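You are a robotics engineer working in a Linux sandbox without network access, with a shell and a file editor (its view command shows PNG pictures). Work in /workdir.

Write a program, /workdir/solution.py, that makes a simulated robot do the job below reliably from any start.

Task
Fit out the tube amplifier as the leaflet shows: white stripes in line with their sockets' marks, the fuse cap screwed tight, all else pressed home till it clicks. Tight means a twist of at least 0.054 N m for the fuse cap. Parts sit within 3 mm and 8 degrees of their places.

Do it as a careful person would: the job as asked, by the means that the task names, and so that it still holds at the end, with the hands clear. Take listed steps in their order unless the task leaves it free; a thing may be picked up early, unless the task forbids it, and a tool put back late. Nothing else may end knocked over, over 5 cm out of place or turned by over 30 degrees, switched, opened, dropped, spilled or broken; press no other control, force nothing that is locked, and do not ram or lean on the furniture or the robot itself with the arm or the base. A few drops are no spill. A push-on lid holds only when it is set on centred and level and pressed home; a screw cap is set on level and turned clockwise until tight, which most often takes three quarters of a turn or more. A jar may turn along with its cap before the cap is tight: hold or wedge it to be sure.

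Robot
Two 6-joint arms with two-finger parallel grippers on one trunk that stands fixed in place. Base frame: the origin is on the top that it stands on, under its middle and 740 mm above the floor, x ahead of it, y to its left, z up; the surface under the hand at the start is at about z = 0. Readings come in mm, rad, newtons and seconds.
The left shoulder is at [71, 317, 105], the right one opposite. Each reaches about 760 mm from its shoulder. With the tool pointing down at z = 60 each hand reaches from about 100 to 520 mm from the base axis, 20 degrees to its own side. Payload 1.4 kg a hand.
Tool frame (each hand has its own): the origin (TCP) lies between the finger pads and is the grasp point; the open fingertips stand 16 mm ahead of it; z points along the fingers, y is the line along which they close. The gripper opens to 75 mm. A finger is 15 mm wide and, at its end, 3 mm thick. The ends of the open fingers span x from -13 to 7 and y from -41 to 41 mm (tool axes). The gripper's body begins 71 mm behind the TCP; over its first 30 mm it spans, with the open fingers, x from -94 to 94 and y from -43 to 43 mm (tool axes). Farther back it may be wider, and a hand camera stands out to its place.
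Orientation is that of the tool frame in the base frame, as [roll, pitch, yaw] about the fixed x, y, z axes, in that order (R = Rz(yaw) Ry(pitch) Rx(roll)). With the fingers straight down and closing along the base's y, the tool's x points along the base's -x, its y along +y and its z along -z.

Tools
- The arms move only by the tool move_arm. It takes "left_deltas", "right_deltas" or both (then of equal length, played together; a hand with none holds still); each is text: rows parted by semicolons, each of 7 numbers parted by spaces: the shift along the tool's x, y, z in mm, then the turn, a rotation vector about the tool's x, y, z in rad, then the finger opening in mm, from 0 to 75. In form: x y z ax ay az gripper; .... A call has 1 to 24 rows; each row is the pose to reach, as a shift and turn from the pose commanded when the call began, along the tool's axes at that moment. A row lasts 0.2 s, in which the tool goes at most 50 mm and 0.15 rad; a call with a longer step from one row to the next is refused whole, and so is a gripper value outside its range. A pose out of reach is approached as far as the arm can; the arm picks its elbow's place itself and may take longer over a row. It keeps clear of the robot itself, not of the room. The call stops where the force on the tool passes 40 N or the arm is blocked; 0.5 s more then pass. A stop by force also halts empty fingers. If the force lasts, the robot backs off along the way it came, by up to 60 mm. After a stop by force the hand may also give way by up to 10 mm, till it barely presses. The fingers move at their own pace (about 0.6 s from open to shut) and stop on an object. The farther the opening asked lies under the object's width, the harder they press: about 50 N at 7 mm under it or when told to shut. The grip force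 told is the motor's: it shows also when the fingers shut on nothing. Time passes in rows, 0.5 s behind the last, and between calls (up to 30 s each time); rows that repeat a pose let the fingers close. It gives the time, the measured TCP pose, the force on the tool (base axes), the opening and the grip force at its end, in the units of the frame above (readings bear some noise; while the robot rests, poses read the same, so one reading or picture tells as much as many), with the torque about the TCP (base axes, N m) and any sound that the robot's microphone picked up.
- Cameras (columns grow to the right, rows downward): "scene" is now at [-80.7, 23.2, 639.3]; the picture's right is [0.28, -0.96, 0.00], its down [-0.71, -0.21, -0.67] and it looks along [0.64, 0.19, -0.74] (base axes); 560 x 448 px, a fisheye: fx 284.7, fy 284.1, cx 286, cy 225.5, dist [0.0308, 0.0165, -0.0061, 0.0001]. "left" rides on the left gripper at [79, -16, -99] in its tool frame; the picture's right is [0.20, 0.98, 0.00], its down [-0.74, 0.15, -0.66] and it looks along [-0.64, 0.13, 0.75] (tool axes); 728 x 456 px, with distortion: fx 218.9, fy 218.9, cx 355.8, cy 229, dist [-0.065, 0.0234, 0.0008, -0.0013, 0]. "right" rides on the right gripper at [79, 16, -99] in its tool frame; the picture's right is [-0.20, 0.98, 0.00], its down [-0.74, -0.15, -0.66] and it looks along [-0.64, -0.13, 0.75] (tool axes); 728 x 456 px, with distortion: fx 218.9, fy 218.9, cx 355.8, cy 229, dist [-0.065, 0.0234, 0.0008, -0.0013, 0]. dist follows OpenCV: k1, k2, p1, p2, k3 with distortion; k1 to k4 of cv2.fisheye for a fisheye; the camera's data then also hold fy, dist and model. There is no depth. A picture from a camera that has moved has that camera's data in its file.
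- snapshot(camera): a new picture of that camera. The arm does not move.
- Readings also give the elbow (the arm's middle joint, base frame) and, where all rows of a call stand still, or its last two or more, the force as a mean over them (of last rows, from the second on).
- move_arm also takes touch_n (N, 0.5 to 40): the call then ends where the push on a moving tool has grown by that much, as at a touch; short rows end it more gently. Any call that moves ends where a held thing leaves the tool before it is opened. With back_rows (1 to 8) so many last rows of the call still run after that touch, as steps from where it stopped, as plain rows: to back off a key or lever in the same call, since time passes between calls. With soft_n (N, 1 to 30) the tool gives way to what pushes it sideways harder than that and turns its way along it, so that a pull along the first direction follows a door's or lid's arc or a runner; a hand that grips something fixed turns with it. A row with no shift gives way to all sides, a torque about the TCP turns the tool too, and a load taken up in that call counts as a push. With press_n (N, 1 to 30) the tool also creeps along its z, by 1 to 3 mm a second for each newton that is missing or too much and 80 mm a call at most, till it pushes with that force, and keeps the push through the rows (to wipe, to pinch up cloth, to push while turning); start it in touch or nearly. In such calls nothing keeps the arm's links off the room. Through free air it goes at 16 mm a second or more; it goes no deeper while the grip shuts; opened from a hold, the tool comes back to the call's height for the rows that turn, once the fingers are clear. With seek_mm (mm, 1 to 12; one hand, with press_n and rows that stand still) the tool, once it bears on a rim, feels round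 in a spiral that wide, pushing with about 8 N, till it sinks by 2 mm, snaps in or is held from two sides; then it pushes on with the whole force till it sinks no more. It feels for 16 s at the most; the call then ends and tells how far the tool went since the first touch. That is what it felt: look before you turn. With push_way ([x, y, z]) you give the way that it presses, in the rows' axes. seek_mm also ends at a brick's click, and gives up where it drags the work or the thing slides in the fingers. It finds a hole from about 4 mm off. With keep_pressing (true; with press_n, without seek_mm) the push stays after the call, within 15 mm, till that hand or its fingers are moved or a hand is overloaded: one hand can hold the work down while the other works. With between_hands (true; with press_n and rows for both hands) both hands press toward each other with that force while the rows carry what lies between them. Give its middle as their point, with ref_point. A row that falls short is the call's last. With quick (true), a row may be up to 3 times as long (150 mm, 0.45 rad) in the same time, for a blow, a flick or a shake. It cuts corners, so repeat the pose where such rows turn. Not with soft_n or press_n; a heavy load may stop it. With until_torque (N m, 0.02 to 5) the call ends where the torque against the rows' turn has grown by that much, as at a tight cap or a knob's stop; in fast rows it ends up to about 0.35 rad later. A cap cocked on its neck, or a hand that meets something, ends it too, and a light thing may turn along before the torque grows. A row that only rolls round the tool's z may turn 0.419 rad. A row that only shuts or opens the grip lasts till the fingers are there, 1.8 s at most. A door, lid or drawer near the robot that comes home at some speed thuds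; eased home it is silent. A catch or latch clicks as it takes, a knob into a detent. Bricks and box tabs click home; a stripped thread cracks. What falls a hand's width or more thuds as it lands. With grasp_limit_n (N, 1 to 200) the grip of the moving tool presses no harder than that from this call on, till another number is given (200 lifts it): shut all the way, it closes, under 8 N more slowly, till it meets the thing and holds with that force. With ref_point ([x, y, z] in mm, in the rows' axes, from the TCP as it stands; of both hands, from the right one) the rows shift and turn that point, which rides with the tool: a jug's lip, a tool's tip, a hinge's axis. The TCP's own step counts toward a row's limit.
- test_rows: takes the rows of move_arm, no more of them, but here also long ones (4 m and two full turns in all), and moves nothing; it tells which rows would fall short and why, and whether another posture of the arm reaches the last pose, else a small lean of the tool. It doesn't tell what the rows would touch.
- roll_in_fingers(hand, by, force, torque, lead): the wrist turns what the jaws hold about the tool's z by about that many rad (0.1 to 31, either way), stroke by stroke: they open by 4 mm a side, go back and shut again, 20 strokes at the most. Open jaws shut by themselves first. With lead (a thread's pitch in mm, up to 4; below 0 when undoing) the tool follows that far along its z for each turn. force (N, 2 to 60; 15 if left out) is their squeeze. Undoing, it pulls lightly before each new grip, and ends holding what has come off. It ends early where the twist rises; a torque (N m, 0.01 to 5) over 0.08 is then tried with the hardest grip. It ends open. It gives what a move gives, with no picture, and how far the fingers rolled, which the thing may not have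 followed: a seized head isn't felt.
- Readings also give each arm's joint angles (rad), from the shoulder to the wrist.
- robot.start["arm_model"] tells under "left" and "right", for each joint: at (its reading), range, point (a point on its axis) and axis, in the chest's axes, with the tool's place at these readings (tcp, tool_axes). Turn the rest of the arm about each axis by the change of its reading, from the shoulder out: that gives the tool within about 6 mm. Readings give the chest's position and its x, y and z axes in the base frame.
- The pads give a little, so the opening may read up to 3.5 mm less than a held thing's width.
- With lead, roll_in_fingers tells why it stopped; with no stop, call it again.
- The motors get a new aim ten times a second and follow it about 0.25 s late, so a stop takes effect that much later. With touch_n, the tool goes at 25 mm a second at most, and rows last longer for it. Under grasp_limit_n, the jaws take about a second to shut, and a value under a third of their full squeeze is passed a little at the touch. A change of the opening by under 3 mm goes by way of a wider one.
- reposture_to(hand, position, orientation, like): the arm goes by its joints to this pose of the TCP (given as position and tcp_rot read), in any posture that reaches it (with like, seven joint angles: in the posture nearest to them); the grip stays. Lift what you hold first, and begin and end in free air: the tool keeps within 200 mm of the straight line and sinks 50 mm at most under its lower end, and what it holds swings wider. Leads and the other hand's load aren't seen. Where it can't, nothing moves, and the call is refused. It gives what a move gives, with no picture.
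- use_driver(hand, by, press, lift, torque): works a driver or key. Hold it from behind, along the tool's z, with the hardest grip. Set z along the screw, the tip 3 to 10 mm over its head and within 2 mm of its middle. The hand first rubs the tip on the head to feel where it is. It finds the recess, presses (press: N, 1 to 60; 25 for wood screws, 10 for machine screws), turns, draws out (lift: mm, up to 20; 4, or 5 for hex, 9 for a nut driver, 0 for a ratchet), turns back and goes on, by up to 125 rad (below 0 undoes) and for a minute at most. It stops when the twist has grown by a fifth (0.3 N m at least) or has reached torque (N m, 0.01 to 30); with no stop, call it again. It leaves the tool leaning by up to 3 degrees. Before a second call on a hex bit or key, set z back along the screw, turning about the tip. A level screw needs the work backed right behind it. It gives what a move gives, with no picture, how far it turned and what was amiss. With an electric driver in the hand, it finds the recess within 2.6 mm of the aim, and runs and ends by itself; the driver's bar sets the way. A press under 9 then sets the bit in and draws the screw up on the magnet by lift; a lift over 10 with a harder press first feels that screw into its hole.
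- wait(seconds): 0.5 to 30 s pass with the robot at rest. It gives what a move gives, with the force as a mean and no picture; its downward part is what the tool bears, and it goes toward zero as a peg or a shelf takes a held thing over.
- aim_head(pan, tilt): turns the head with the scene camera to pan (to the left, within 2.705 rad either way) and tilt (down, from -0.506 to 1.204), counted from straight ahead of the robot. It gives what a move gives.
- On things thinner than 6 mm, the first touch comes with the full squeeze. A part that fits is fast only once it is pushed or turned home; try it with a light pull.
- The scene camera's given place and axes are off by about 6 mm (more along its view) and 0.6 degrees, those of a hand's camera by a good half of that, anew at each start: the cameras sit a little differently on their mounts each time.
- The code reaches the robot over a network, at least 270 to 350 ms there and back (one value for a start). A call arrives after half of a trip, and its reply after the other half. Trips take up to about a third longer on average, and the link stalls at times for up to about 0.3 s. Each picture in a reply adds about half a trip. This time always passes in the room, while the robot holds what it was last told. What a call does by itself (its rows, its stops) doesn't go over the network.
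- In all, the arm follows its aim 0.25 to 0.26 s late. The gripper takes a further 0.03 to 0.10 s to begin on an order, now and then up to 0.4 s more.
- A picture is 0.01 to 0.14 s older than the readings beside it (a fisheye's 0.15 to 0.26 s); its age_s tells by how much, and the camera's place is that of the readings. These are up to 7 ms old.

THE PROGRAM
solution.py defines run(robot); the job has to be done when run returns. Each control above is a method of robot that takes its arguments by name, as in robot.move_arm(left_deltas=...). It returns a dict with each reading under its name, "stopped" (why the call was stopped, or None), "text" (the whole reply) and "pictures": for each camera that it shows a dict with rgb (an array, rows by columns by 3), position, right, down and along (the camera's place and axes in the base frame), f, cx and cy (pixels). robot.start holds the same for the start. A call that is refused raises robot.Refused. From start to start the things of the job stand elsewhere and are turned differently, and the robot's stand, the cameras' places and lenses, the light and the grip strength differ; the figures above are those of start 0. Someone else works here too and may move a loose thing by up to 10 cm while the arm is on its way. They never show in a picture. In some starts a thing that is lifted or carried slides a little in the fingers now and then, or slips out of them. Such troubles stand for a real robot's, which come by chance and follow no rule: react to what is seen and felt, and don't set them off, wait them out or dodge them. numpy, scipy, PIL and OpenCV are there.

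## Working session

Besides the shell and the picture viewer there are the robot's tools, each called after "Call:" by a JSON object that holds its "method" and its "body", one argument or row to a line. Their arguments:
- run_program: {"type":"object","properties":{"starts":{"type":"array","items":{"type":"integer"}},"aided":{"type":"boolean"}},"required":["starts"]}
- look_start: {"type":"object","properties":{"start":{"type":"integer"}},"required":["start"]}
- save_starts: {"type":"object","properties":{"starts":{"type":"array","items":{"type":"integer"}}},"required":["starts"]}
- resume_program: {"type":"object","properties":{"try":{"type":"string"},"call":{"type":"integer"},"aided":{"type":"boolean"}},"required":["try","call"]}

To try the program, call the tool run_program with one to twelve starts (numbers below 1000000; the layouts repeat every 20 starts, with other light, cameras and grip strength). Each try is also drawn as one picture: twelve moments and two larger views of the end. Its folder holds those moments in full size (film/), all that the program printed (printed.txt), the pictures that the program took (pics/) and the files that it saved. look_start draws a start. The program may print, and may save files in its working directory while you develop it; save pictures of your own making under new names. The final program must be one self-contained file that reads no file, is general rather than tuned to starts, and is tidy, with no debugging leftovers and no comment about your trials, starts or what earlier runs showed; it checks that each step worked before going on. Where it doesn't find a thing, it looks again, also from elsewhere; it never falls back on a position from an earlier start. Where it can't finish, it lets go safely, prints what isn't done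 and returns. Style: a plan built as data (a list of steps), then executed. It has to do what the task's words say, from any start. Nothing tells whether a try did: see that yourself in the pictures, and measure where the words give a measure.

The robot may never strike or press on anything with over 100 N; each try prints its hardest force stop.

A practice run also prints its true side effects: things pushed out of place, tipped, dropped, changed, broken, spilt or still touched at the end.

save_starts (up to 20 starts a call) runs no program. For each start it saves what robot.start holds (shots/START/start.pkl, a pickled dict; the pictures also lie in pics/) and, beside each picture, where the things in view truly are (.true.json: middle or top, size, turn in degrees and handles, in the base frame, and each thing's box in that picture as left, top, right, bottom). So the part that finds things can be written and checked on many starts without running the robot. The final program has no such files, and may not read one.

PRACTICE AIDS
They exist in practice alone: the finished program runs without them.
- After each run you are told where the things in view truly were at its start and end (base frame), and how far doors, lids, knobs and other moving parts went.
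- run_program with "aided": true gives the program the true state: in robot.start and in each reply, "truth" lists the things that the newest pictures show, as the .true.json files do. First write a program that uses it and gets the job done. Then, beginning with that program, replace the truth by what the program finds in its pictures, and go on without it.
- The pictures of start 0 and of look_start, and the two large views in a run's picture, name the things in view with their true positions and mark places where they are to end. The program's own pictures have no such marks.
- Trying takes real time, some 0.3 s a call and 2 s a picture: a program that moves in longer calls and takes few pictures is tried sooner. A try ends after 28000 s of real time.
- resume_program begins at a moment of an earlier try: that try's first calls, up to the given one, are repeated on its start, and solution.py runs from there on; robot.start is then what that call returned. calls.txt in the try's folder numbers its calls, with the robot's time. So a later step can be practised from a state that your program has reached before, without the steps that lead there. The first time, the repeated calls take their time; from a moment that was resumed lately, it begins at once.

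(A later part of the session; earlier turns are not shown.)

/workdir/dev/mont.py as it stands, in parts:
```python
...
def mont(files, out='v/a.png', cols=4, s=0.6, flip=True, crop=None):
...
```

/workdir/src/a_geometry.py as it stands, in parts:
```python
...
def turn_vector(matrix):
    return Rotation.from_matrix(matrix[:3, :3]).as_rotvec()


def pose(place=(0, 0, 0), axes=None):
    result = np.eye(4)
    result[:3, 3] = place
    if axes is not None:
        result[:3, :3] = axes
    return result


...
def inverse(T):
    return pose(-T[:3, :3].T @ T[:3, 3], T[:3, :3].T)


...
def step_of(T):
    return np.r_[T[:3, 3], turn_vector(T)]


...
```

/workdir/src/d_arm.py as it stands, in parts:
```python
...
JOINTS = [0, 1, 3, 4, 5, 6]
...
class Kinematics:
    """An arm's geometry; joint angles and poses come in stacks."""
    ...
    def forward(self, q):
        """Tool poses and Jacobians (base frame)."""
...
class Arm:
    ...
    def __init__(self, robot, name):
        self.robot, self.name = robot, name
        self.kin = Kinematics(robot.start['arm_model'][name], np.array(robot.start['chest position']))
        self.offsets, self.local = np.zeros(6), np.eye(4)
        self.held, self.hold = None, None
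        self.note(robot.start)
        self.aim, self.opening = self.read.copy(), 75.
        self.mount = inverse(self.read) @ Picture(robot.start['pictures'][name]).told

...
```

```bash
cd /workdir; cat src/e_cell.py dev/mk.sh dev/debug.py dev/exp.py dev/e4.py
```

```text
# ---------------------------------------------------------------- seeing and moving

class Cell:
    """The robot at its bench. Sightings refine the stations' poses and the arms' joint offsets."""

    def __init__(self, robot):
        self.robot, self.bench = robot, Bench()
        self.left, self.right = Arm(robot, 'left'), Arm(robot, 'right')
        self.arms = [self.left, self.right]
        joints, station = np.radians([1., 1.5, 1.5, 2., 2., 3.]), [8., 8., np.radians(1.2)]
        self.doubt = np.diag(np.r_[joints, joints, station * 3] ** 2)

    def sighting_slopes(self, arm, station):
        """How the tool's pose in a station (as a step of the tool) depends on the offsets and that station's pose."""
        slopes, tool = np.zeros((6, 21)), arm.modelled()
        J, back = arm.kin.forward(arm.joints + arm.offsets)[1][0], tool[:3, :3].T
        i, j = 6 * self.arms.index(arm), 12 + 3 * self.bench.stations.index(station)
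        slopes[:, i:i + 6] = np.vstack([back @ J[:3], back @ J[3:]])
        slopes[:, j:j + 3] = -carried(inverse(tool) @ station.pose, np.eye(6)[:, [0, 1, 5]])
        return slopes

    def learn(self, arm, station, tool_in_station):
        slopes = self.sighting_slopes(arm, station)
        miss = step_of(inverse(arm.modelled()) @ station.pose @ tool_in_station)
        gain = self.doubt @ slopes.T @ np.linalg.inv(slopes @ self.doubt @ slopes.T + np.diag(spread(2., .7) ** 2))
        change = gain @ miss
        self.doubt = self.doubt - gain @ slopes @ self.doubt
        for k, each in enumerate(self.arms):
            each.offsets = each.offsets + change[6 * k:6 * k + 6]
        for each, (x, y, yaw) in zip(self.bench.stations, change[12:].reshape(3, 3)):
            each.pose = each.pose @ flat_pose(x, y, 0, yaw)

    def sight(self, arm, station, picture, but=(), fresh=False):
        """Finds the station in a hand's picture and corrects the tool's pose by it."""
        shown = [(np.eye(4), station.solids)] + self.bench.parts_at(station, but)
        tool = inverse(station.pose) @ arm.tool
        blockers = [(p.pose, p.kind.solids) for p in but if p.station is station]
        if arm.held:
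            blockers.append((tool @ arm.hold, arm.held.kind.solids))
        slopes = self.sighting_slopes(arm, station)
        doubt = np.diag(spread(2., .8) ** 2) + (slopes @ self.doubt @ slopes.T if fresh else 0)
        root, view = carried(tool, np.linalg.cholesky(doubt)), inverse(tool @ arm.mount)

        def edges_at(view):
            return seen_edges(shown, blockers, inverse(view)[:3, 3])

        fit = Fit(picture, view, edges_at, root)
        if fresh or fit.support < .6:
            found = Fit(picture, view, edges_at, 1.5 * root, search(picture, view, edges_at, 1.5 * root))
            fit = max(fit, found, key=lambda f: f.support)
        if fit.support > .45:
            tool = inverse(arm.mount @ fit.view)
            if fresh:
                self.learn(arm, station, tool)
            arm.local = inverse(arm.modelled()) @ station.pose @ tool
        return fit

    def route(self, arm, goal, opening, wanted=18.):
        """Joint angles along a way to goal that keeps the hand and its load clear of all that is known."""
        start, end = arm.joints, arm.joints_for(goal)[0][0]
        balls, obstacles = arm.balls(opening), self.bench.obstacles()

        def path_of(stops, count=24):
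            stops = np.array(stops)
            tools = arm.kin.forward(stops)[0]
            lengths = np.linalg.norm(np.diff(tools[:, :3, 3], axis=0), axis=1) + 150 * np.abs(np.diff(stops, axis=0)).max(1)
            along = np.r_[0, np.cumsum(lengths + 1e-6)]
            count = max(count, int(along[-1] / 22))
            t = np.union1d(np.linspace(0, along[-1], count), along)
            return np.stack([np.interp(t, along, column) for column in stops.T], 1), t

        def shortfall(stops):
            q, t = path_of(stops, 8)
            gaps = clearance(arm.kin.forward(q + arm.offsets)[0] @ arm.local, balls, obstacles)
            need = np.minimum(wanted, np.minimum(gaps[0] - 1 + .1 * t, gaps[-1] - 1 + .1 * (t[-1] - t)))
            return np.maximum(need - gaps, 0).max()

        def raised(tool, rise, back):
            place = tool[:3, 3] + rise * UP
            bearing = arm.kin.bearing(place)
            out = np.array([np.cos(bearing), np.sin(bearing), 0])
            tries = [pose(place - back * out, turn(lean * np.cross(out, UP)) @ tool[:3, :3])
                     for lean in np.radians(np.arange(0, 50, 4))]
            q, room = arm.joints_for(tries)
            return q[np.argmax(room > .06)] if (room > .06).any() else None

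        best, here = (shortfall([start, end]), [start, end]), arm.tool
        top = max(here[2, 3], goal[2, 3])
        for rise, back in [(0, 0), (30, 0), (60, 0), (30, 50), (90, 0), (60, 70), (120, 0), (100, 110), (150, 50)]:
            if best[0] <= 0:
                break
            vias = [raised(T, top + rise - T[2, 3], back) for T in (here, goal)]
            if all(q is not None for q in vias):
                best = min(best, (shortfall([start, *vias, end]), [start, *vias, end]), key=lambda b: b[0])
        if best[0] > wanted - 6:
            raise Trouble('no clear way for the %s hand' % arm.name)
        return best[1]

    def travel(self, arm, goal, opening=None):
        """Takes the hand through free air to a true pose."""
        arm.local = np.eye(4)
        if arm.joints_for(goal)[1][0] < .01:
            raise Trouble('out of the %s hand\'s reach' % arm.name)
        opening = arm.opening if opening is None else opening
        stops = self.route(arm, goal, max(opening, arm.opening))
        aims, last = [], arm.aim
        for a, b in zip(stops, stops[1:]):
            for T in arm.kin.forward(np.linspace(a, b, 80))[0]:
                way = step_of(inverse(last) @ T)
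                if np.linalg.norm(way[:3]) > 28 or np.linalg.norm(way[3:]) > .105:
                    aims.append(T)
                    last = T
            aims.append(T)
            last = T
        if not arm.play(aims + [last], opening):
            raise Trouble('the %s hand was stopped on its way: %s' % (arm.name, arm.reply['stopped']))


#!/bin/bash
# dev/mk.sh experiment.py : builds solution.py for an experiment
cd /workdir; cat src/[a-y]_*.py dev/debug.py "$@" > solution.py; python3 -m py_compile solution.py
# ---- development only
import pickle, time
np.set_printoptions(precision=2, suppress=True, linewidth=220)
LOG = []
SHOTS = []
def deg(s): return np.r_[s[:3], np.degrees(s[3:])]
def save():
    pickle.dump((LOG, SHOTS), open('log.pkl', 'wb'))
class Spy:
    def __init__(s, robot): s.r = robot; s.start = robot.start; s.Refused = robot.Refused; s.n = 0; s.truth = {}
    def __getattr__(s, name):
        f = getattr(s.r, name)
        def call(**kw):
            r = f(**kw); s.n += 1
            LOG.append((s.n, name, kw, {k: v for k, v in r.items() if k != 'pictures'}))
            if r.get('pictures'): s.shot = r
            known = ('left_', 'right_', 'chest', 'head pan', 'time', 'left joints', 'right joints', 'taken')
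            extra = [l for l in r['text'].split('\n') if not l.startswith(known)]
            if extra or r['stopped']: print('   [%d %s]' % (s.n, name), r['stopped'], '|', ' | '.join(extra))
            return r
        return call
def true_stations(cell, truth):
    T = {}
    for t in truth: T.setdefault(t['name'], []).append(t)
    c = T['amplifier chassis'][0]; cell.bench.chassis.pose = flat_pose(*c['centre'][:2], 0, np.radians(c['yaw'] + 90))
    d = T['pilot dome'][0]; cell.bench.left_tray.pose = flat_pose(*d['centre'][:2], 0, np.radians(d['yaw'] + 90)) @ flat_pose(0, 90)
    k = T['round control knob']; cell.bench.right_tray.pose = flat_pose(*np.mean([t['centre'][:2] for t in k], 0), 0, np.radians(k[0]['yaw'] + 90))
_picture = Arm.picture
def picture(self, tag=''):
    p = _picture(self); r = self.robot.shot
    SHOTS.append(dict(n=self.robot.n, tag=tag, hand=self.name, data=r['pictures'][self.name], truth=r.get('truth'), mount=self.mount.copy(), width=self.width, read=self.read.copy(), tool=self.tool, joints=self.joints.copy(),
                      held=self.held and self.held.name, hold=self.hold))
    p.shot = SHOTS[-1]
    return p
Arm.picture = picture
PAD = np.array([-.5, 0, 8.])
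def grip_pose(part_pose, kind, heading, lean):
    T = leaning((0, 0, 0), heading, lean)
    T[:3, 3] = apply(part_pose, (0, 0, kind.grip_at)) - T[:3, :3] @ PAD
    return T
def up(T, h): return pose((0, 0, h)) @ T
def best_heading(cell, arm, part, at, lean, rise, loaded):
    b = arm.kin.bearing(at[:3, 3]); offs = np.radians(np.arange(-90, 91, 10))
    G = np.array([grip_pose(at, part.kind, b + o, lean) for o in offs])
    room = np.minimum(arm.joints_for(G)[1], arm.joints_for([up(T, rise) for T in G])[1])
    gap = clearance(G, hand_balls(part.kind.width + 14, arm.mount[:3, 3]), [o for o in cell.bench.obstacles([part])])
    score = np.minimum(gap, 12) - 4 * np.abs(offs) - 100 * (room < .05)
    k = np.argmax(score); return score[k], b + offs[k], gap[k], room[k]
def plan(cell, arm, part, leans):
    seat = cell.bench.chassis.pose @ part.seat; out = []
    for lean in np.radians(leans):
        a = best_heading(cell, arm, part, part.in_base(), lean, 40, False); b = best_heading(cell, arm, part, seat, lean, 40 + (45 if part.kind is SHIELD else 0), True)
        out.append((a[0] + b[0] - 6 * lean, lean, a, b))
    o = max(out, key=lambda o: o[0]); print(part.name, 'lean', np.degrees(o[1]).round(), np.array(o[2]), np.array(o[3]))
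    return o[1], o[2][1], o[3][1]
def shift(arm, goal, pace=8., **kw):
    """Moves by the difference between goal and the present true pose."""
    d = inverse(arm.tool) @ goal
    return arm.play(arm.line(arm.aim @ d, pace), **kw)
def settle(arm, goal, tol=.4, tries=4, pace=8.):
    for k in range(tries):
        e = goal[:3, 3] - arm.tool[:3, 3]
        if k and np.hypot(*e[:2]) < tol and abs(e[2]) < 1: break
        shift(arm, goal, pace)
    print('   settle', k, goal[:3, 3] - arm.tool[:3, 3])
def look(cell, arm, station, tag, but=(), fresh=False):
    p = arm.picture(tag); before = arm.tool
    f = cell.sight(arm, station, p, but, fresh)
    p.shot.update(view=f.view, station=station.name)
    print('   look', robot_n(cell), tag, 'support %.2f n %d' % (f.support, f.count), deg(step_of(inverse(before) @ arm.tool)))
    return p
def robot_n(cell): return cell.robot.n
def fit_hold(arm, pic):
    ed = lambda v: seen_edges([(np.eye(4), arm.held.kind.solids)], [], inverse(v)[:3, 3], 1.)
    at = inverse(arm.hold) @ pose(PAD)
    root = carried(at, np.diag(spread((1.5, .5, 1.), (1., 3., .01))))
    f = Fit(pic, inverse(arm.mount) @ arm.hold, ed, root)
    new = arm.mount @ f.view
    print('   hold support %.2f n %d' % (f.support, f.count), 'foot', arm.hold[:3, 3], '->', new[:3, 3], 'axis', np.degrees(arm.hold[:2, 2]), '->', np.degrees(new[:2, 2]))
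    pic.shot.update(hold_fit=new)
    if f.support > .4: arm.hold = new
def pick(cell, arm, part, heading, lean, force=20):
    st = part.station; kind = part.kind
    G = lambda: grip_pose(part.in_base(), kind, heading, lean)
    clear = kind.height - kind.grip_at + 9 + 15
    cell.travel(arm, up(G(), clear), min(75, kind.width + 18))
    look(cell, arm, st, part.name + ' hover', fresh=True)
    shift(arm, up(G(), 8)); look(cell, arm, st, part.name + ' near')
    settle(arm, G(), .6, 3)
    arm.play([arm.aim] * 6, 0, grasp_limit_n=force); print('   width', arm.width, arm.reply[arm.name + '_grip_force'], arm.force)
    look(cell, arm, st, part.name + ' shut', but=[part])
    hold = inverse(arm.tool) @ part.in_base(); c = apply(hold, (0, 0, kind.grip_at)); print('   off centre', c - PAD)
    arm.hold = pose((0, -c[1], 0)) @ hold; arm.held = part; part.station = None
    shift(arm, up(arm.tool, 25), 6); print('   width', arm.width, arm.force)
    fit_hold(arm, look(cell, arm, st, part.name + ' lifted'))
def tool_for(arm, place, heading):
    """The tool's pose at which the held part stands upright at place."""
    way = yaw_of(leaning((0, 0, 0), heading, 0) @ arm.hold)
    return flat_pose(*place, way) @ inverse(arm.hold)
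def foot(cell, arm, part):
    T = inverse(part.seat) @ inverse(cell.bench.chassis.pose) @ arm.tool @ arm.hold
    return np.r_[T[:3, 3], np.degrees(T[:2, 2]), np.degrees(yaw_of(T))]
def down_way(arm): return [float(v) for v in arm.tool[:3, :3].T @ -UP]
def bring(cell, arm, part, heading, rim, off=(0, 0)):
    C = cell.bench.chassis
    S = lambda h: tool_for(arm, apply(C.pose, (part.seat[0, 3] + off[0], part.seat[1, 3] + off[1], rim + h)), heading)
    cell.travel(arm, S(18))
    fit_hold(arm, look(cell, arm, C, part.name + ' over', fresh=True))
    settle(arm, S(6), .5, 2); fit_hold(arm, look(cell, arm, C, part.name + ' near'))
    settle(arm, S(2.5)); look(cell, arm, C, part.name + ' ready'); print('   foot', foot(cell, arm, part))
def press(cell, arm, part, n, rows=12, **kw):
    arm.play([arm.aim] * rows, press_n=n, push_way=down_way(arm), **kw); print('   pressed', n, 'foot', foot(cell, arm, part), arm.force, arm.width)
def release(cell, arm, part):
    C = cell.bench.chassis
    press(cell, arm, part, 1, 12)
    z = foot(cell, arm, part)[2]
    arm.play([arm.aim] * 3, part.kind.width + 12)
    part.station, part.pose = C, part.seat @ pose((0, 0, z)); arm.held = None
    shift(arm, up(arm.tool, part.kind.height - part.kind.grip_at + 25), 10); arm.aim = arm.read.copy()
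    p = look(cell, arm, C, part.name + ' left', but=[part])
    print('   truth', [(t['name'], t['centre'], t['foot_top_z'], t['yaw'], t['tilt']) for t in p.shot['truth'] or [] if np.hypot(*(np.array(t['centre'][:2]) - part.in_base()[:2, 3])) < 12], part.in_base()[:3, 3])
def begin(robot):
    robot = Spy(robot); cell = Cell(robot); true_stations(cell, robot.start['truth'])
    for arm, p in ((cell.left, (190, 340, 130)), (cell.right, (200, -100, 150))):
        cell.travel(arm, leaning(p, arm.kin.bearing(np.array(p)), .15), 75)
        print('mount', arm.calibrate_mount(), arm.mount[:3, 3])
    cell.travel(cell.right, leaning((190, -250, 160), .3, .2))
    return cell
def run(robot):
    try:
        cell = begin(robot); B = cell.bench; L = cell.left
        for name, rim in [('bulb', 55.6), ('fuse', 66), ('dome', 74), ('small tube 1', 59.6), ('shield 1', 102)]:
            part = B.parts[name]
            lean, h0, h1 = plan(cell, L, part, range(0, 35, 5))
            pick(cell, L, part, h0, lean)
            bring(cell, L, part, h1, rim)
            for n in (3, 6, 10, 15):
                press(cell, L, part, n, 10)
                if 'click' in L.reply['text']: break
            fit_hold(L, look(cell, L, B.chassis, name + ' in')); print('   foot', foot(cell, L, part))
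            release(cell, L, part)
    finally:
        save()
```

```bash
cd /workdir; python3 -c "
import json,glob
f=sorted(glob.glob('shots/7/pics/*scene*.true.json'))[0]
d=json.load(open(f))
print(type(d))
for t in (d if isinstance(d,list) else d['things']): print(t)
"; tail -60 runs/006_start7/printed.txt; ls runs/006_start7; cat dev/tools.py dev/mont.py
```

```text
<class 'dict'>
{'name': 'amplifier chassis', 'centre': [331.0, 179.0, 54.0], 'size': [280.0, 170.0, 108.0], 'yaw': -86.0, 'tilt': 0, 'foot_top_z': [0.0, 108.0], 'box': [230, 98, 354, 193]}
{'name': 'glass fuse', 'centre': [250.0, 583.0, 24.0], 'size': [6.0, 6.0, 32.0], 'yaw': -89.0, 'tilt': 0, 'foot_top_z': [8.0, 40.0]}
{'name': 'fuse cap', 'centre': [251.0, 523.0, 20.0], 'size': [23.0, 23.0, 24.0], 'yaw': -89.0, 'tilt': 0, 'foot_top_z': [8.0, 32.0], 'box': [166, 133, 176, 145]}
{'name': 'pilot dome', 'centre': [252.0, 403.0, 27.0], 'size': [23.0, 23.0, 38.0], 'yaw': -89.0, 'tilt': 0, 'foot_top_z': [8.0, 46.0], 'box': [199, 140, 211, 154]}
{'name': 'round control knob', 'centre': [253.0, -204.0, 18.0], 'size': [27.0, 27.0, 20.0], 'yaw': -94.0, 'tilt': 0, 'foot_top_z': [8.0, 28.0], 'box': [420, 218, 433, 231]}
{'name': 'round control knob', 'centre': [248.0, -284.0, 18.0], 'size': [27.0, 27.0, 20.0], 'yaw': -94.0, 'tilt': 0, 'foot_top_z': [8.0, 28.0], 'box': [448, 232, 460, 245]}
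{'name': 'small tube', 'centre': [320.0, 564.0, 38.0], 'size': [21.0, 21.0, 55.0], 'yaw': -89.0, 'tilt': 0, 'foot_top_z': [10.0, 65.0], 'box': [164, 107, 177, 122]}
{'name': 'small tube', 'centre': [321.0, 494.0, 38.0], 'size': [21.0, 21.0, 55.0], 'yaw': -89.0, 'tilt': 0, 'foot_top_z': [10.0, 65.0], 'box': [184, 111, 196, 126]}
{'name': 'small tube', 'centre': [322.0, 424.0, 38.0], 'size': [21.0, 21.0, 55.0], 'yaw': -89.0, 'tilt': 0, 'foot_top_z': [10.0, 65.0], 'box': [204, 116, 216, 132]}
{'name': 'tube shield', 'centre': [390.0, 564.0, 38.0], 'size': [29.0, 29.0, 60.0], 'yaw': -89.0, 'tilt': 0, 'foot_top_z': [8.0, 69.0], 'box': [173, 88, 191, 110]}
{'name': 'tube shield', 'centre': [391.0, 494.0, 38.0], 'size': [29.0, 29.0, 60.0], 'yaw': -89.0, 'tilt': 0, 'foot_top_z': [8.0, 69.0], 'box': [192, 91, 210, 113]}
{'name': 'tube shield', 'centre': [392.0, 424.0, 38.0], 'size': [29.0, 29.0, 60.0], 'yaw': -89.0, 'tilt': 0, 'foot_top_z': [8.0, 69.0], 'box': [213, 95, 230, 118]}
{'name': 'rectifier tube', 'centre': [341.0, -165.0, 54.0], 'size': [32.0, 32.0, 87.0], 'yaw': -59.0, 'tilt': 0, 'foot_top_z': [10.0, 97.0], 'box': [412, 170, 436, 195]}
{'name': 'can capacitor', 'centre': [337.0, -225.0, 54.0], 'size': [35.0, 35.0, 87.0], 'yaw': -144.0, 'tilt': 0, 'foot_top_z': [10.0, 97.0], 'box': [433, 178, 460, 205]}
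{'name': 'output tube', 'centre': [333.0, -280.0, 64.0], 'size': [39.0, 39.0, 108.0], 'yaw': -119.0, 'tilt': 0, 'foot_top_z': [10.0, 118.0], 'box': [452, 186, 480, 214]}
{'name': 'output tube', 'centre': [329.0, -334.0, 64.0], 'size': [39.0, 39.0, 108.0], 'yaw': -34.0, 'tilt': 0, 'foot_top_z': [10.0, 118.0], 'box': [469, 196, 499, 222]}
   look 91 dome left support 0.69 n 713 [-1.35  0.52  1.23  0.06 -0.24 -0.07]
   truth [('pilot dome', [268.0, 220.0, 65.0], [46.0, 84.0], -141.0, 0)] [263.36 216.22  46.65]
small tube 1 lean 5.0 [12.    0.45 12.12  0.46] [10.43 -0.42 10.43  0.32]
   look 93 small tube 1 hover support 0.80 n 791 [ 0.66  1.29 -0.63  0.24  0.07 -0.02]
   look 95 small tube 1 near support 0.78 n 709 [-0.5   0.06  0.27  0.01 -0.06 -0.12]
   settle 2 [-0.13 -0.33  1.09]
   width 19.3 16.0 [0.08 0.05 0.01]
   look 100 small tube 1 shut support 0.80 n 605 [-0.24 -0.47 -0.2   0.05  0.01  0.09]
   off centre [ 0.01 -0.23 -2.21]
   width 19.3 [-0.9 -1.  -1.1]
   look 102 small tube 1 lifted support 0.81 n 650 [ 0.25 -0.21  0.17 -0.05  0.02  0.01]
   hold support 0.75 n 16 foot [ 1.99 -0.12 35.68] -> [ 1.62 -0.22 35.37] axis [-4.74  0.24] -> [-3.63  1.48]
   look 104 small tube 1 over support 0.66 n 977 [ 0.37  1.27 -0.29 -0.7   0.2   0.13]
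   hold support 0.72 n 17 foot [ 1.62 -0.22 35.37] -> [ 1.81 -0.28 35.77] axis [-3.63  1.48] -> [-3.38  1.23]
   settle 1 [-0.48 -0.61 -0.17]
   look 107 small tube 1 near support 0.64 n 969 [-0.23 -1.12 -0.18 -0.14 -0.14  0.18]
   hold support 0.69 n 15 foot [ 1.81 -0.28 35.77] -> [ 2.1  -0.01 35.16] axis [-3.38  1.23] -> [-5.41  0.75]
   settle 3 [ 1.3  -0.44  0.54]
   look 112 small tube 1 ready support 0.65 n 960 [ 0.16  0.94  0.07  0.06  0.01 -0.13]
   foot [ -0.94   1.38  15.48  -0.03   0.07 -52.03]
   [113 move_arm] None | heard: snap
   pressed 3 foot [ -0.28   0.63   1.5    0.25   0.26 -52.28] [ 0.33 -0.75  3.08] 19.3
   pressed 6 foot [ -0.08   0.3    1.24  -0.26   0.51 -52.23] [ 1.39 -0.91  7.38] 19.3
   pressed 10 foot [  0.23   0.08   0.91  -0.62   0.68 -52.11] [ 1.47 -0.91 10.86] 19.3
   pressed 15 foot [  0.43  -0.16   0.38  -1.13   0.94 -52.12] [ 0.04 -0.41 15.02] 19.3
   look 117 small tube 1 in support 0.63 n 927 [-0.09  0.02 -0.92 -0.01 -0.09  0.16]
   hold support 0.69 n 13 foot [ 2.1  -0.01 35.16] -> [ 3.17  0.42 34.71] axis [-5.41  0.75] -> [-7.5   0.22]
   foot [ -0.32   0.75   1.63   0.39  -0.49 -52.18]
   pressed 1 foot [ -0.41   1.08   2.37   0.9   -0.74 -52.24] [-2.38  0.68  5.96] 19.3
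   look 121 small tube 1 left support 0.66 n 1013 [ 0.28  0.2   0.97  0.01  0.16 -0.3 ]
   truth [('small tube', [321.0, 189.0, 75.0], [47.0, 102.0], -139.0, 0)] [315.85 186.18  48.37]
shield 1 lean 5.0 [12.    0.36 21.63  0.36] [11.33 -0.42 11.33  0.09]
   look 123 shield 1 hover support 0.78 n 876 [ 0.7   0.82 -1.29  0.36  0.08  0.04]
   look 125 shield 1 near support 0.76 n 791 [-0.48  0.76 -0.01  0.03 -0.06 -0.19]
   settle 2 [0.29 0.65 1.67]
   width 28.8 16.4 [-0.03  0.16  0.13]
   look 130 shield 1 shut support 0.77 n 650 [-0.14 -1.22  0.39 -0.03 -0.01  0.22]
   off centre [-0.55  0.69 -1.82]
   width 28.8 [-2.3  0.  -2.7]
   look 132 shield 1 lifted support 0.78 n 729 [ 0.12  1.35  0.02 -0.16 -0.06 -0.26]
   hold support 0.76 n 168 foot [ 2.54 -0.24 48.03] -> [ 2.31 -0.02 48.85] axis [-4.9   0.33] -> [-5.73  0.75]
   look 134 shield 1 over support 0.69 n 1089 [ 0.49 -0.19 -0.75 -0.62  0.23  0.13]
   hold support 0.71 n 167 foot [ 2.31 -0.02 48.85] -> [ 2.61  0.18 49.31] axis [-5.73  0.75] -> [-6.53  0.46]
   settle 1 [ 0.5  -0.48  0.59]
   look 137 shield 1 near support 0.68 n 1025 [-0.31  0.25  0.25 -0.15  0.08  0.01]
   hold support 0.70 n 169 foot [ 2.61  0.18 49.31] -> [ 2.39  0.22 49.26] axis [-6.53  0.46] -> [-6.28  0.44]
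   settle 1 [ 0.15  0.01 -0.91]
   look 139 shield 1 ready support 0.68 n 1025 [ 0.2  -0.74  0.02  0.08 -0.09  0.21]
   foot [ -0.49  -0.82  59.38  -0.22   0.28 -48.17]
   pressed 3 foot [  1.03  -1.07  32.16  -0.22   0.28 -48.17] [ 2.62 -1.56  1.94] 28.8
   pressed 6 foot [  2.91  -1.94  12.82  -0.89   0.74 -48.13] [ 1.28 -1.01  3.23] 28.8
   pressed 10 foot [  5.67  -4.6   10.56  -2.15   1.55 -48.16] [ 0.66 -0.67  9.74] 28.8
   [143 move_arm] None | heard: snap
   pressed 15 foot [  2.93  -2.26 -11.6   -1.43   1.19 -47.92] [-0.21 -0.28 11.67] 28.8
   look 144 shield 1 in support 0.61 n 851 [-0.46  0.86 -0.17 -0.03 -0.26 -0.15]
   hold support 0.35 n 162 foot [ 2.39  0.22 49.26] -> [ 0.43  2.25 47.98] axis [-6.28  0.44] -> [-3.44 -1.2 ]
   foot [  3.91  -1.79 -11.34  -1.67   1.3  -47.77]
   pressed 1 foot [  3.98  -1.69 -12.14  -1.63   1.4  -47.73] [-2.53  0.38  4.62] 29.0
   look 148 shield 1 left support 0.63 n 948 [ 0.25  0.27  0.43 -0.08  0.07 -0.1 ]
   truth [('small tube', [321.0, 189.0, 75.0], [47.0, 102.0], -139.0, 0), ('tube shield', [321.0, 189.0, 76.0], [46.0, 107.0], -136.0, 0)] [315.39 186.56  33.86]
calls.txt
film
film.png
log.pkl
pics
printed.txt
solution.py
import pickle, glob, json, sys, os, time
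for f in ['a_geometry','b_vision']: exec(open(f'/workdir/src/{f}.py').read())
exec(open('/workdir/dev/mont.py').read())
np.set_printoptions(precision=2,suppress=True,linewidth=200)
def toolpose(r,h): return pose(r[h+'_position'],Rotation.from_euler('xyz',r[h+'_tcp_rot']).as_matrix())
def draw(pic, outlines, s=3, box=None, flip=True, gamma=.8):
    im=np.clip((pic.rgb[...,::-1]/255.)**gamma*255,0,255).astype(np.uint8)
    if box is None:
        P=np.vstack([o[0] for o in outlines]); box=(max(0,int(P[:,0].min())-10),max(0,int(P[:,1].min())-10),min(pic.width,int(P[:,0].max())+10),min(pic.height,int(P[:,1].max())+10))
    im=cv2.resize(im[box[1]:box[3],box[0]:box[2]],None,fx=s,fy=s,interpolation=cv2.INTER_CUBIC)
    for P,w in outlines:
        w=np.ones(len(P)) if w is None else w
        for p,ww in zip(P,w):
            q=((p-box[:2]+.5)*s-.5)*16
            cv2.circle(im,(int(q[0]),int(q[1])),14,(0,255,0) if ww>.35 else (255,0,255),-1,cv2.LINE_AA,4)
    return np.ascontiguousarray(im[::-1,::-1]) if flip else im
FINGER=np.array([(6,0,17),(-8,0,17),(6,2.5,17),(-8,2.5,17),(7,7.5,-11),(-28,7.5,-11),(8,0,-55),(8,25,-54),(-60,25,-54),(8,25,-70),(8,0,-70),(-80,0,-70),(-80,25,-70)],float)
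def cover_hand(pic,cam,g,margin=7):
    back=inverse(cam)
    for s in (1,-1): pic.cover(apply(back,(FINGER+[0,g/2,0])*[1,s,1]),margin)
    pic.cover(apply(back,np.array([(x,y,z) for x in (8,-94) for y in (-48,48) for z in (-66,-100)],float)),margin)
def views(run):
    L=pickle.load(open(f'/workdir/runs/{run}/log.pkl','rb')); out=[]
    for i,e in enumerate(L):
        r=e[4]
        if r.get('pictures') and e[1] in r['pictures']:
            j=i
            while e[1]+'_position' not in L[j][4]: j-=1
            m=L[j][4]; pic=Picture(r['pictures'][e[1]]); pic.tool=toolpose(m,e[1]); pic.g=m[e[1]+'_grip_width']; pic.hand=e[1]; pic.tag=e[0]; pic.truth=r.get('truth'); pic.m=m
            pic.cam=inverse(pic.tool)@pic.told
            cover_hand(pic,pic.cam,pic.g); out.append(pic)
    return out
import sys, cv2, glob, numpy as np, os
def mont(files, out='v/a.png', cols=4, s=0.6, flip=True, crop=None):
    ims=[]
    for f in files:
        im=cv2.imread(f) if isinstance(f,str) else f
        if flip: im=im[::-1,::-1]
        if crop: im=im[crop[1]:crop[3],crop[0]:crop[2]]
        im=cv2.resize(np.ascontiguousarray(im),None,fx=s,fy=s,interpolation=cv2.INTER_AREA if s<1 else cv2.INTER_CUBIC)
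        if isinstance(f,str): cv2.putText(im,os.path.basename(f)[:-4],(3,15),0,0.5,(0,255,255),1)
        ims.append(im)
    h=max(i.shape[0] for i in ims); w=max(i.shape[1] for i in ims)
    ims=[cv2.copyMakeBorder(i,0,h-i.shape[0],0,w-i.shape[1],0) for i in ims]
    while len(ims)%cols: ims.append(np.zeros_like(ims[0]))
    cv2.imwrite(out,np.vstack([np.hstack(ims[i:i+cols]) for i in range(0,len(ims),cols)]))
```

View /workdir/start0/pics/000_scene.png

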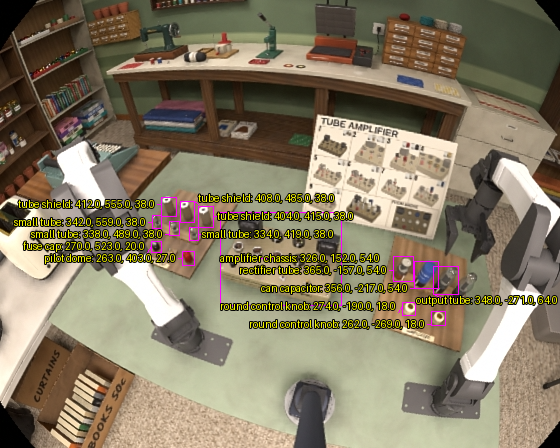

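```bash
cd /workdir; cat > dev/lib.py <<'EOF'
import pickle, glob, json, sys, os, time
for f in sorted(glob.glob('/workdir/src/[a-y]_*.py')): exec(open(f).read())
exec(open('/workdir/dev/mont.py').read())
np.set_printoptions(precision=2,suppress=True,linewidth=200)
def deg(s): return np.r_[s[:3], np.degrees(s[3:])]
def readpose(r,h): return pose(r[h+'_position'],Rotation.from_euler('xyz',r[h+'_tcp_rot']).as_matrix())
def start_of(n): return pickle.load(open(f'/workdir/shots/{n%20}/start.pkl','rb'))
def load(run):
    d=glob.glob(f'/workdir/runs/{run:03d}_*')[0]
    return pickle.load(open(d+'/log.pkl','rb'))
def draw(pic, outlines, s=3, box=None, flip=True, gamma=.8, pad=10):
    im=np.clip((pic.rgb[...,::-1]/255.)**gamma*255,0,255).astype(np.uint8)
    if box is None:
        P=np.vstack([o[0] for o in outlines]); box=(max(0,int(P[:,0].min())-pad),max(0,int(P[:,1].min())-pad),min(pic.width,int(P[:,0].max())+pad),min(pic.height,int(P[:,1].max())+pad))
    im=cv2.resize(im[box[1]:box[3],box[0]:box[2]],None,fx=s,fy=s,interpolation=cv2.INTER_CUBIC)
    for P,w in outlines:
        w=np.ones(len(P)) if w is None else w
        for p,ww in zip(P,w):
            q=((p-box[:2]+.5)*s-.5)*16
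            cv2.circle(im,(int(q[0]),int(q[1])),14,(0,255,0) if ww>.35 else (255,0,255),-1,cv2.LINE_AA,4)
    return np.ascontiguousarray(im[::-1,::-1]) if flip else im
EOF
cat > dev/t1.py <<'EOF'
exec(open('dev/lib.py').read())
LOG,SH=load(6); st=start_of(7)
print(st['arm_model']['left'])
kin=Kinematics(st['arm_model']['left'],np.array(st['chest position']))
E=[]
for n,name,kw,r in LOG:
    if 'left_position' in r:
        q=np.array(r['left_joint angles'])[JOINTS]
        E.append(deg(step_of(inverse(kin.forward(q)[0][0])@readpose(r,'left'))))
E=np.array(E); print(E.mean(0),E.std(0),np.abs(E).max(0))
for n,name,kw,r in LOG[108:120]:
    print(n,name,{k:(v if len(str(v))<60 else str(v)[-60:]) for k,v in kw.items()}); print('    ',r['text'].replace('\n',' | ')[:420])
EOF
python3 dev/t1.py; tail -5 runs/006_start7/calls.txt
```

```text
{'at': [-1.01508, 0.02618, 0.0, 1.80083, 1.30481, 1.58232, -1.01404], 'range': [[-2.58309, 3.01942], [-1.53589, 2.05949], [0.0, 0.0], [0.03491, 3.05433], [-1.53589, 1.53589], [0.03491, 3.10669], [-2.05949, 2.05949]], 'point': [[60.0, 300.0, -40.9], [70.6, 317.0, 0.0], [70.6, 317.0, 0.0], [74.2, 322.9, 263.9], [207.3, 537.1, 259.9], [228.5, 571.3, 186.3], [207.5, 538.2, 150.6]], 'axis': [[0.0, 0.0, -1.0], [-0.8495, 0.5275, 0.0], [0.0, 0.0, 0.0], [-0.8495, 0.5275, 0.0], [-0.8495, 0.5275, 0.0], [0.5275, 0.8495, 0.0096], [0.0046, -0.0142, 0.9999]], 'slides': [False, False, False, False, False, False, False], 'tcp': [162.9, 540.1, 19.8], 'tool_axes': [[-1.0, -0.0011, 0.0046], [-0.0011, 0.9999, 0.0142], [-0.0046, 0.0142, -0.9999]]}
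[ 0.11  0.1   0.08 -0.01 -0.01 -0.  ] [0.26 0.22 0.22 0.05 0.07 0.06] [0.76 0.55 0.63 0.13 0.17 0.16]
109 move_arm {'left_deltas': '160 0.00; -0.100 -1.143 -1.861 0.00740 -0.00803 0.00160 0.00'}
     time: 180.2 | left_position: [320.6, 186.9, 99.0] | left_tcp_rot: [3.114, 0.133, 2.742] | left_ft_force: [1.2, -0.5, 0.0] | left_torque: [0.02, 0.0, -0.02] | left_grip_width: 19.3 | left_grip_force: 16.6 | left_joint angles: [0.424, 0.096, 0.0, 1.813, 1.1, 1.602, 0.024] | left_elbow: [100.5, 280.5, 366.8] | right_position: [190.4, -248.7, 160.4] | right_tcp_rot: [3.138, 0.201, -2.838] | right_ft_force: [0.6, 0.9, 0.5
110 move_arm {'left_deltas': '00173 0.00; 0.119 -0.381 1.424 -0.00130 0.00523 0.00173 0.00'}
     time: 181.4 | left_position: [319.1, 186.8, 97.1] | left_tcp_rot: [3.112, 0.129, 2.74] | left_ft_force: [1.0, -0.8, 0.0] | left_torque: [-0.03, 0.04, 0.02] | left_grip_width: 19.3 | left_grip_force: 16.5 | left_joint angles: [0.426, 0.094, 0.0, 1.822, 1.096, 1.602, 0.024] | left_elbow: [100.5, 280.5, 366.8] | right_position: [190.4, -248.7, 160.4] | right_tcp_rot: [3.138, 0.201, -2.838] | right_ft_force: [0.9, 0.3, 0
111 move_arm {'left_deltas': '0033 0.00; -1.408 0.352 -0.300 0.00042 0.00125 -0.00033 0.00'}
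     time: 182.6 | left_position: [319.2, 187.0, 97.0] | left_tcp_rot: [3.112, 0.129, 2.74] | left_ft_force: [-1.1, 0.7, -0.3] | left_torque: [0.04, 0.01, 0.03] | left_grip_width: 19.3 | left_grip_force: 16.7 | left_joint angles: [0.426, 0.094, 0.0, 1.822, 1.096, 1.602, 0.024] | left_elbow: [100.5, 280.5, 366.8] | right_position: [190.4, -248.7, 160.4] | right_tcp_rot: [3.138, 0.201, -2.838] | right_ft_force: [0.0, 0.7, -
112 snapshot {'camera': 'left'}
     taken
113 move_arm {'left_deltas': '0.00000 0.00; 0.000 0.000 0.000 0.00000 0.00000 0.00000 0.00', 'press_n': 3, 'push_way': '0954497296225235, -0.012285380085085208, 0.9953584372230673]'}
     time: 185.9 | left_position: [320.1, 186.4, 83.0] | left_tcp_rot: [3.117, 0.126, 2.736] | left_ft_force: [-0.4, -1.6, 4.3] | left_mean force: [0.33, -0.75, 3.08] | left_torque: [0.09, 0.02, 0.05] | left_grip_width: 19.3 | left_grip_force: 16.3 | left_joint angles: [0.424, 0.11, 0.0, 1.862, 1.044, 1.599, 0.021] | left_elbow: [106.5, 278.8, 366.5] | right_position: [190.4, -248.7, 160.4] | right_tcp_rot: [3.138, 0.201,
114 move_arm {'left_deltas': '0.00000 0.00; 0.000 0.000 0.000 0.00000 0.00000 0.00000 0.00', 'press_n': 6, 'push_way': '0927120016914255, -0.007021608380381575, 0.9956682086709991]'}
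     time: 188.7 | left_position: [320.0, 186.2, 82.8] | left_tcp_rot: [3.117, 0.136, 2.737] | left_ft_force: [0.4, -0.6, 7.9] | left_mean force: [1.39, -0.91, 7.38] | left_torque: [0.05, 0.1, 0.0] | left_grip_width: 19.3 | left_grip_force: 16.1 | left_joint angles: [0.426, 0.099, 0.0, 1.874, 1.031, 1.599, 0.021] | left_elbow: [97.3, 281.3, 367.9] | right_position: [190.4, -248.7, 160.4] | right_tcp_rot: [3.138, 0.201, -2
115 move_arm {'left_deltas': '0.00000 0.00; 0.000 0.000 0.000 0.00000 0.00000 0.00000 0.00', 'press_n': 10, 'push_way': '10257932757512785, -0.00739361918696037, 0.9946973489205386]'}
     time: 191.5 | left_position: [320.1, 186.1, 82.5] | left_tcp_rot: [3.117, 0.143, 2.739] | left_ft_force: [0.4, -0.5, 10.5] | left_mean force: [1.47, -0.91, 10.86] | left_torque: [0.08, 0.11, 0.01] | left_grip_width: 19.3 | left_grip_force: 15.5 | left_joint angles: [0.426, 0.093, 0.0, 1.883, 1.023, 1.599, 0.021] | left_elbow: [101.1, 282.5, 366.9] | right_position: [190.4, -248.7, 160.4] | right_tcp_rot: [3.138, 0.20
116 move_arm {'left_deltas': '0.00000 0.00; 0.000 0.000 0.000 0.00000 0.00000 0.00000 0.00', 'press_n': 15, 'push_way': '0948213696143387, -0.007567608731679107, 0.9939599554229721]'}
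     time: 194.3 | left_position: [320.0, 186.0, 82.0] | left_tcp_rot: [3.117, 0.153, 2.739] | left_ft_force: [-1.0, -0.2, 14.6] | left_mean force: [0.04, -0.41, 15.02] | left_torque: [0.02, 0.1, 0.02] | left_grip_width: 19.3 | left_grip_force: 16.1 | left_joint angles: [0.426, 0.084, 0.0, 1.894, 1.011, 1.599, 0.023] | left_elbow: [97.1, 282.1, 368.4] | right_position: [190.4, -248.7, 160.4] | right_tcp_rot: [3.138, 0.201
117 snapshot {'camera': 'left'}
     taken
118 move_arm {'left_deltas': '0.00000 0.00; 0.000 0.000 0.000 0.00000 0.00000 0.00000 0.00', 'press_n': 1, 'push_way': '12095058476974416, -0.00830693546108334, 0.9926237710568366]'}
     time: 198.1 | left_position: [320.2, 186.2, 82.7] | left_tcp_rot: [3.117, 0.143, 2.738] | left_ft_force: [-3.2, 0.6, 5.2] | left_mean force: [-2.38, 0.68, 5.96] | left_torque: [-0.05, -0.09, -0.06] | left_grip_width: 19.3 | left_grip_force: 16.2 | left_joint angles: [0.426, 0.093, 0.0, 1.881, 1.025, 1.599, 0.021] | left_elbow: [101.5, 282.4, 368.6] | right_position: [190.4, -248.7, 160.4] | right_tcp_rot: [3.138, 0.2
119 move_arm {'left_deltas': '00000 32.80; 0.000 0.000 0.000 0.00000 0.00000 0.00000 32.80'}
     time: 200.3 | left_position: [320.2, 185.9, 83.4] | left_tcp_rot: [3.117, 0.145, 2.737] | left_ft_force: [0.3, -0.1, -0.7] | left_mean force: [0.4, -0.21, -0.12] | left_torque: [-0.01, 0.0, 0.01] | left_grip_width: 33.4 | left_grip_force: 0.1 | left_joint angles: [0.426, 0.093, 0.0, 1.881, 1.025, 1.599, 0.021] | left_elbow: [99.3, 279.6, 369.2] | right_position: [190.4, -248.7, 160.4] | right_tcp_rot: [3.138, 0.201, 
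120 move_arm {'left_deltas': ' 32.80; -5.653 0.400 -49.678 -0.00000 0.00000 -0.00000 32.80'}
     time: 202.3 | left_position: [319.7, 185.4, 118.4] | left_tcp_rot: [3.116, 0.124, 2.735] | left_ft_force: [1.3, -0.5, -1.1] | left_torque: [-0.03, -0.01, -0.04] | left_grip_width: 33.4 | left_grip_force: 0.1 | left_joint angles: [0.429, 0.096, 0.0, 1.735, 1.187, 1.599, 0.023] | left_elbow: [99.6, 279.1, 368.7] | right_position: [190.4, -248.7, 160.4] | right_tcp_rot: [3.138, 0.201, -2.838] | right_ft_force: [0.5, 0.4
144 242.7 s snapshot
145 246.1 s move_arm
146 248.6 s move_arm
147 250.6 s move_arm
148 250.9 s snapshot
```

```bash
cd /workdir; cat > dev/t2.py <<'EOF'
exec(open('dev/lib.py').read())
LOG,SH=load(int(sys.argv[1])); h=sys.argv[2]; a,b=int(sys.argv[3]),int(sys.argv[4])
prev=None
for n,name,kw,r in LOG:
    if h+'_position' not in r: continue
    T=readpose(r,h)
    if prev is not None and a<=n<=b and (h+'_deltas' in kw or name!='move_arm'):
        rows=kw.get(h+'_deltas','0 0 0 0 0 0 0').split(';'); last=np.array(rows[-1].split(),float)
        print(n,len(rows),'cmd',prev[:3,:3]@last[:3],np.degrees(prev[:3,:3]@last[3:6]).round(1),'got',T[:3,3]-prev[:3,3],np.degrees(turn_vector(T@inverse(prev))).round(1),'z',T[2,3],'F',np.array(r[h+'_ft_force']),'g',last[6],r[h+'_grip_width'],{k:v for k,v in kw.items() if 'deltas' not in k and k!='push_way'}, 't %.1f'%r['time'])
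    prev=T
EOF
python3 dev/t2.py 6 left 25 150 | cut -c1-190 | grep -B1 -A3 "press_n': 1}"
```

```text
28 10 cmd [0. 0. 0.] [0. 0. 0.] got [-0.1  0.  -0.2] [-0.1 -0.2  0. ] z 71.1 F [ 1.2 -0.9 16.9] g 0.0 9.8 {'press_n': 15} t 46.9
30 12 cmd [0. 0. 0.] [0. 0. 0.] got [0.  0.  0.6] [0. 0. 0.] z 71.7 F [ 0.1 -1.5  4.4] g 0.0 9.8 {'press_n': 1} t 50.6
31 3 cmd [0. 0. 0.] [0. 0. 0.] got [-0.6 -0.5  0.4] [-0.1  0.  -0. ] z 72.1 F [ 0.6 -0.9 -0.8] g 23.0 22.7 {} t 53.1
32 5 cmd [-1.24 -0.22 31.98] [0. 0. 0.] got [-1.2  0.4 24.5] [ 0.5  0.6 -0.1] z 96.6 F [ 0.2  0.5 -0.3] g 23.0 22.7 {} t 54.9
34 19 cmd [-21.64 369.15 -23.7 ] [ 1.  -0.6 77.9] got [-20.4 371.  -18.5] [ 0.7 -1.1 77.5] z 78.1 F [0.8 0.6 1. ] g 24.3 24.8 {} t 60.1
--
58 10 cmd [0. 0. 0.] [0. 0. 0.] got [-0.2 -0.1 -0.2] [-0.  -0.4 -0. ] z 81.0 F [ 1.1 -0.9 17.1] g 0.0 5.1 {'press_n': 15} t 97.4
60 12 cmd [0. 0. 0.] [0. 0. 0.] got [0.1 0.  0.5] [0.1 0.2 0. ] z 81.5 F [-1.2 -0.3  4.5] g 0.0 5.1 {'press_n': 1} t 101.1
61 3 cmd [0. 0. 0.] [0. 0. 0.] got [-0.2 -0.4  0.5] [-0.1  0.1 -0.1] z 82.0 F [-0.3 -0.4  0.1] g 18.3 18.2 {} t 103.1
62 4 cmd [-0.97 -0.65 28.98] [0. 0. 0.] got [-2.  -0.2 20.2] [ 0.  1. -0.] z 102.2 F [ 0.6  0.  -0.3] g 18.3 18.2 {} t 104.7
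64 11 cmd [-10.94 123.43 -24.62] [ 0.7 -1.1 34.1] got [ -9.6 123.5 -20.3] [ 0.9 -2.1 33.9] z 81.9 F [1.1 0.6 0.8] g 40.2 40.3 {} t 108.4
--
86 10 cmd [0. 0. 0.] [0. 0. 0.] got [-0.2  0.3 -0.3] [-0.  -0.1  0.1] z 71.3 F [ 3.6 -2.4 16.8] g 0.0 22.2 {'press_n': 15} t 144.4
88 12 cmd [0. 0. 0.] [0. 0. 0.] got [ 0.  -0.1  0.6] [ 0.   0.  -0.1] z 71.9 F [ 0.1 -0.2  4.2] g 0.0 22.2 {'press_n': 1} t 148.1
89 3 cmd [0. 0. 0.] [0. 0. 0.] got [ 1.3 -0.1 -4.4] [-0.1 -0.4 -0.2] z 67.5 F [-0.8 -0.1  0.3] g 34.2 34.2 {} t 149.7
90 6 cmd [-1.81 -0.36 42.96] [0. 0. 0.] got [-0.8 -0.1 36.7] [ 0.2  0.6 -0.1] z 104.2 F [ 0.3  0.2 -0.3] g 34.2 34.2 {} t 151.8
92 14 cmd [ 51.02 210.37  -6.43] [  1.1 -11.1  48.2] got [ 51.  212.5  -0.1] [  1.  -11.5  48.1] z 104.1 F [0.3 0.4 0.7] g 38.8 38.9 {} t 156.0
--
116 10 cmd [0. 0. 0.] [0. 0. 0.] got [-0.1 -0.1 -0.5] [-0.2 -0.5  0. ] z 82.0 F [-1.  -0.2 14.6] g 0.0 19.3 {'press_n': 15} t 194.3
118 12 cmd [0. 0. 0.] [0. 0. 0.] got [0.2 0.2 0.7] [ 0.2  0.5 -0.1] z 82.7 F [-3.2  0.6  5.2] g 0.0 19.3 {'press_n': 1} t 198.1
119 3 cmd [0. 0. 0.] [0. 0. 0.] got [ 0.  -0.3  0.7] [-0.  -0.1 -0.1] z 83.4 F [ 0.3 -0.1 -0.7] g 32.8 33.4 {} t 200.3
120 6 cmd [-1.78 -0.13 49.97] [0. 0. 0.] got [-0.5 -0.5 35. ] [ 0.5  1.1 -0.1] z 118.4 F [ 1.3 -0.5 -1.1] g 32.8 33.4 {} t 202.3
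122 14 cmd [ 70.66 242.12 -16.99] [ 0.3  0.2 44.9] got [ 70.3 244.1 -13.4] [ 0.2  0.5 44.8] z 105.0 F [2.4 0.5 0.8] g 47.2 47.5 {} t 206.6
--
143 10 cmd [0. 0. 0.] [0. 0. 0.] got [ -2.2   1.9 -22.2] [0.3 0.7 0.2] z 83.9 F [-1.3  0.4 11.5] g 0.0 28.8 {'press_n': 15} t 242.4
145 12 cmd [0. 0. 0.] [0. 0. 0.] got [ 0.1  0.2 -0.8] [-0.1  0.   0. ] z 83.1 F [-3.4  1.2  4.1] g 0.0 29.0 {'press_n': 1} t 246.1
146 3 cmd [0. 0. 0.] [0. 0. 0.] got [ 0.1 -0.2  0.6] [-0.  -0.1 -0.1] z 83.7 F [0.2 0.4 1.1] g 41.2 40.7 {} t 248.6
147 6 cmd [-1.53 -0.12 43.17] [0. 0. 0.] got [-1.2  0.4 30.5] [ 0.8  1.8 -0.2] z 114.2 F [ 0.1  1.6 -1.2] g 41.2 40.7 {} t 250.6
```

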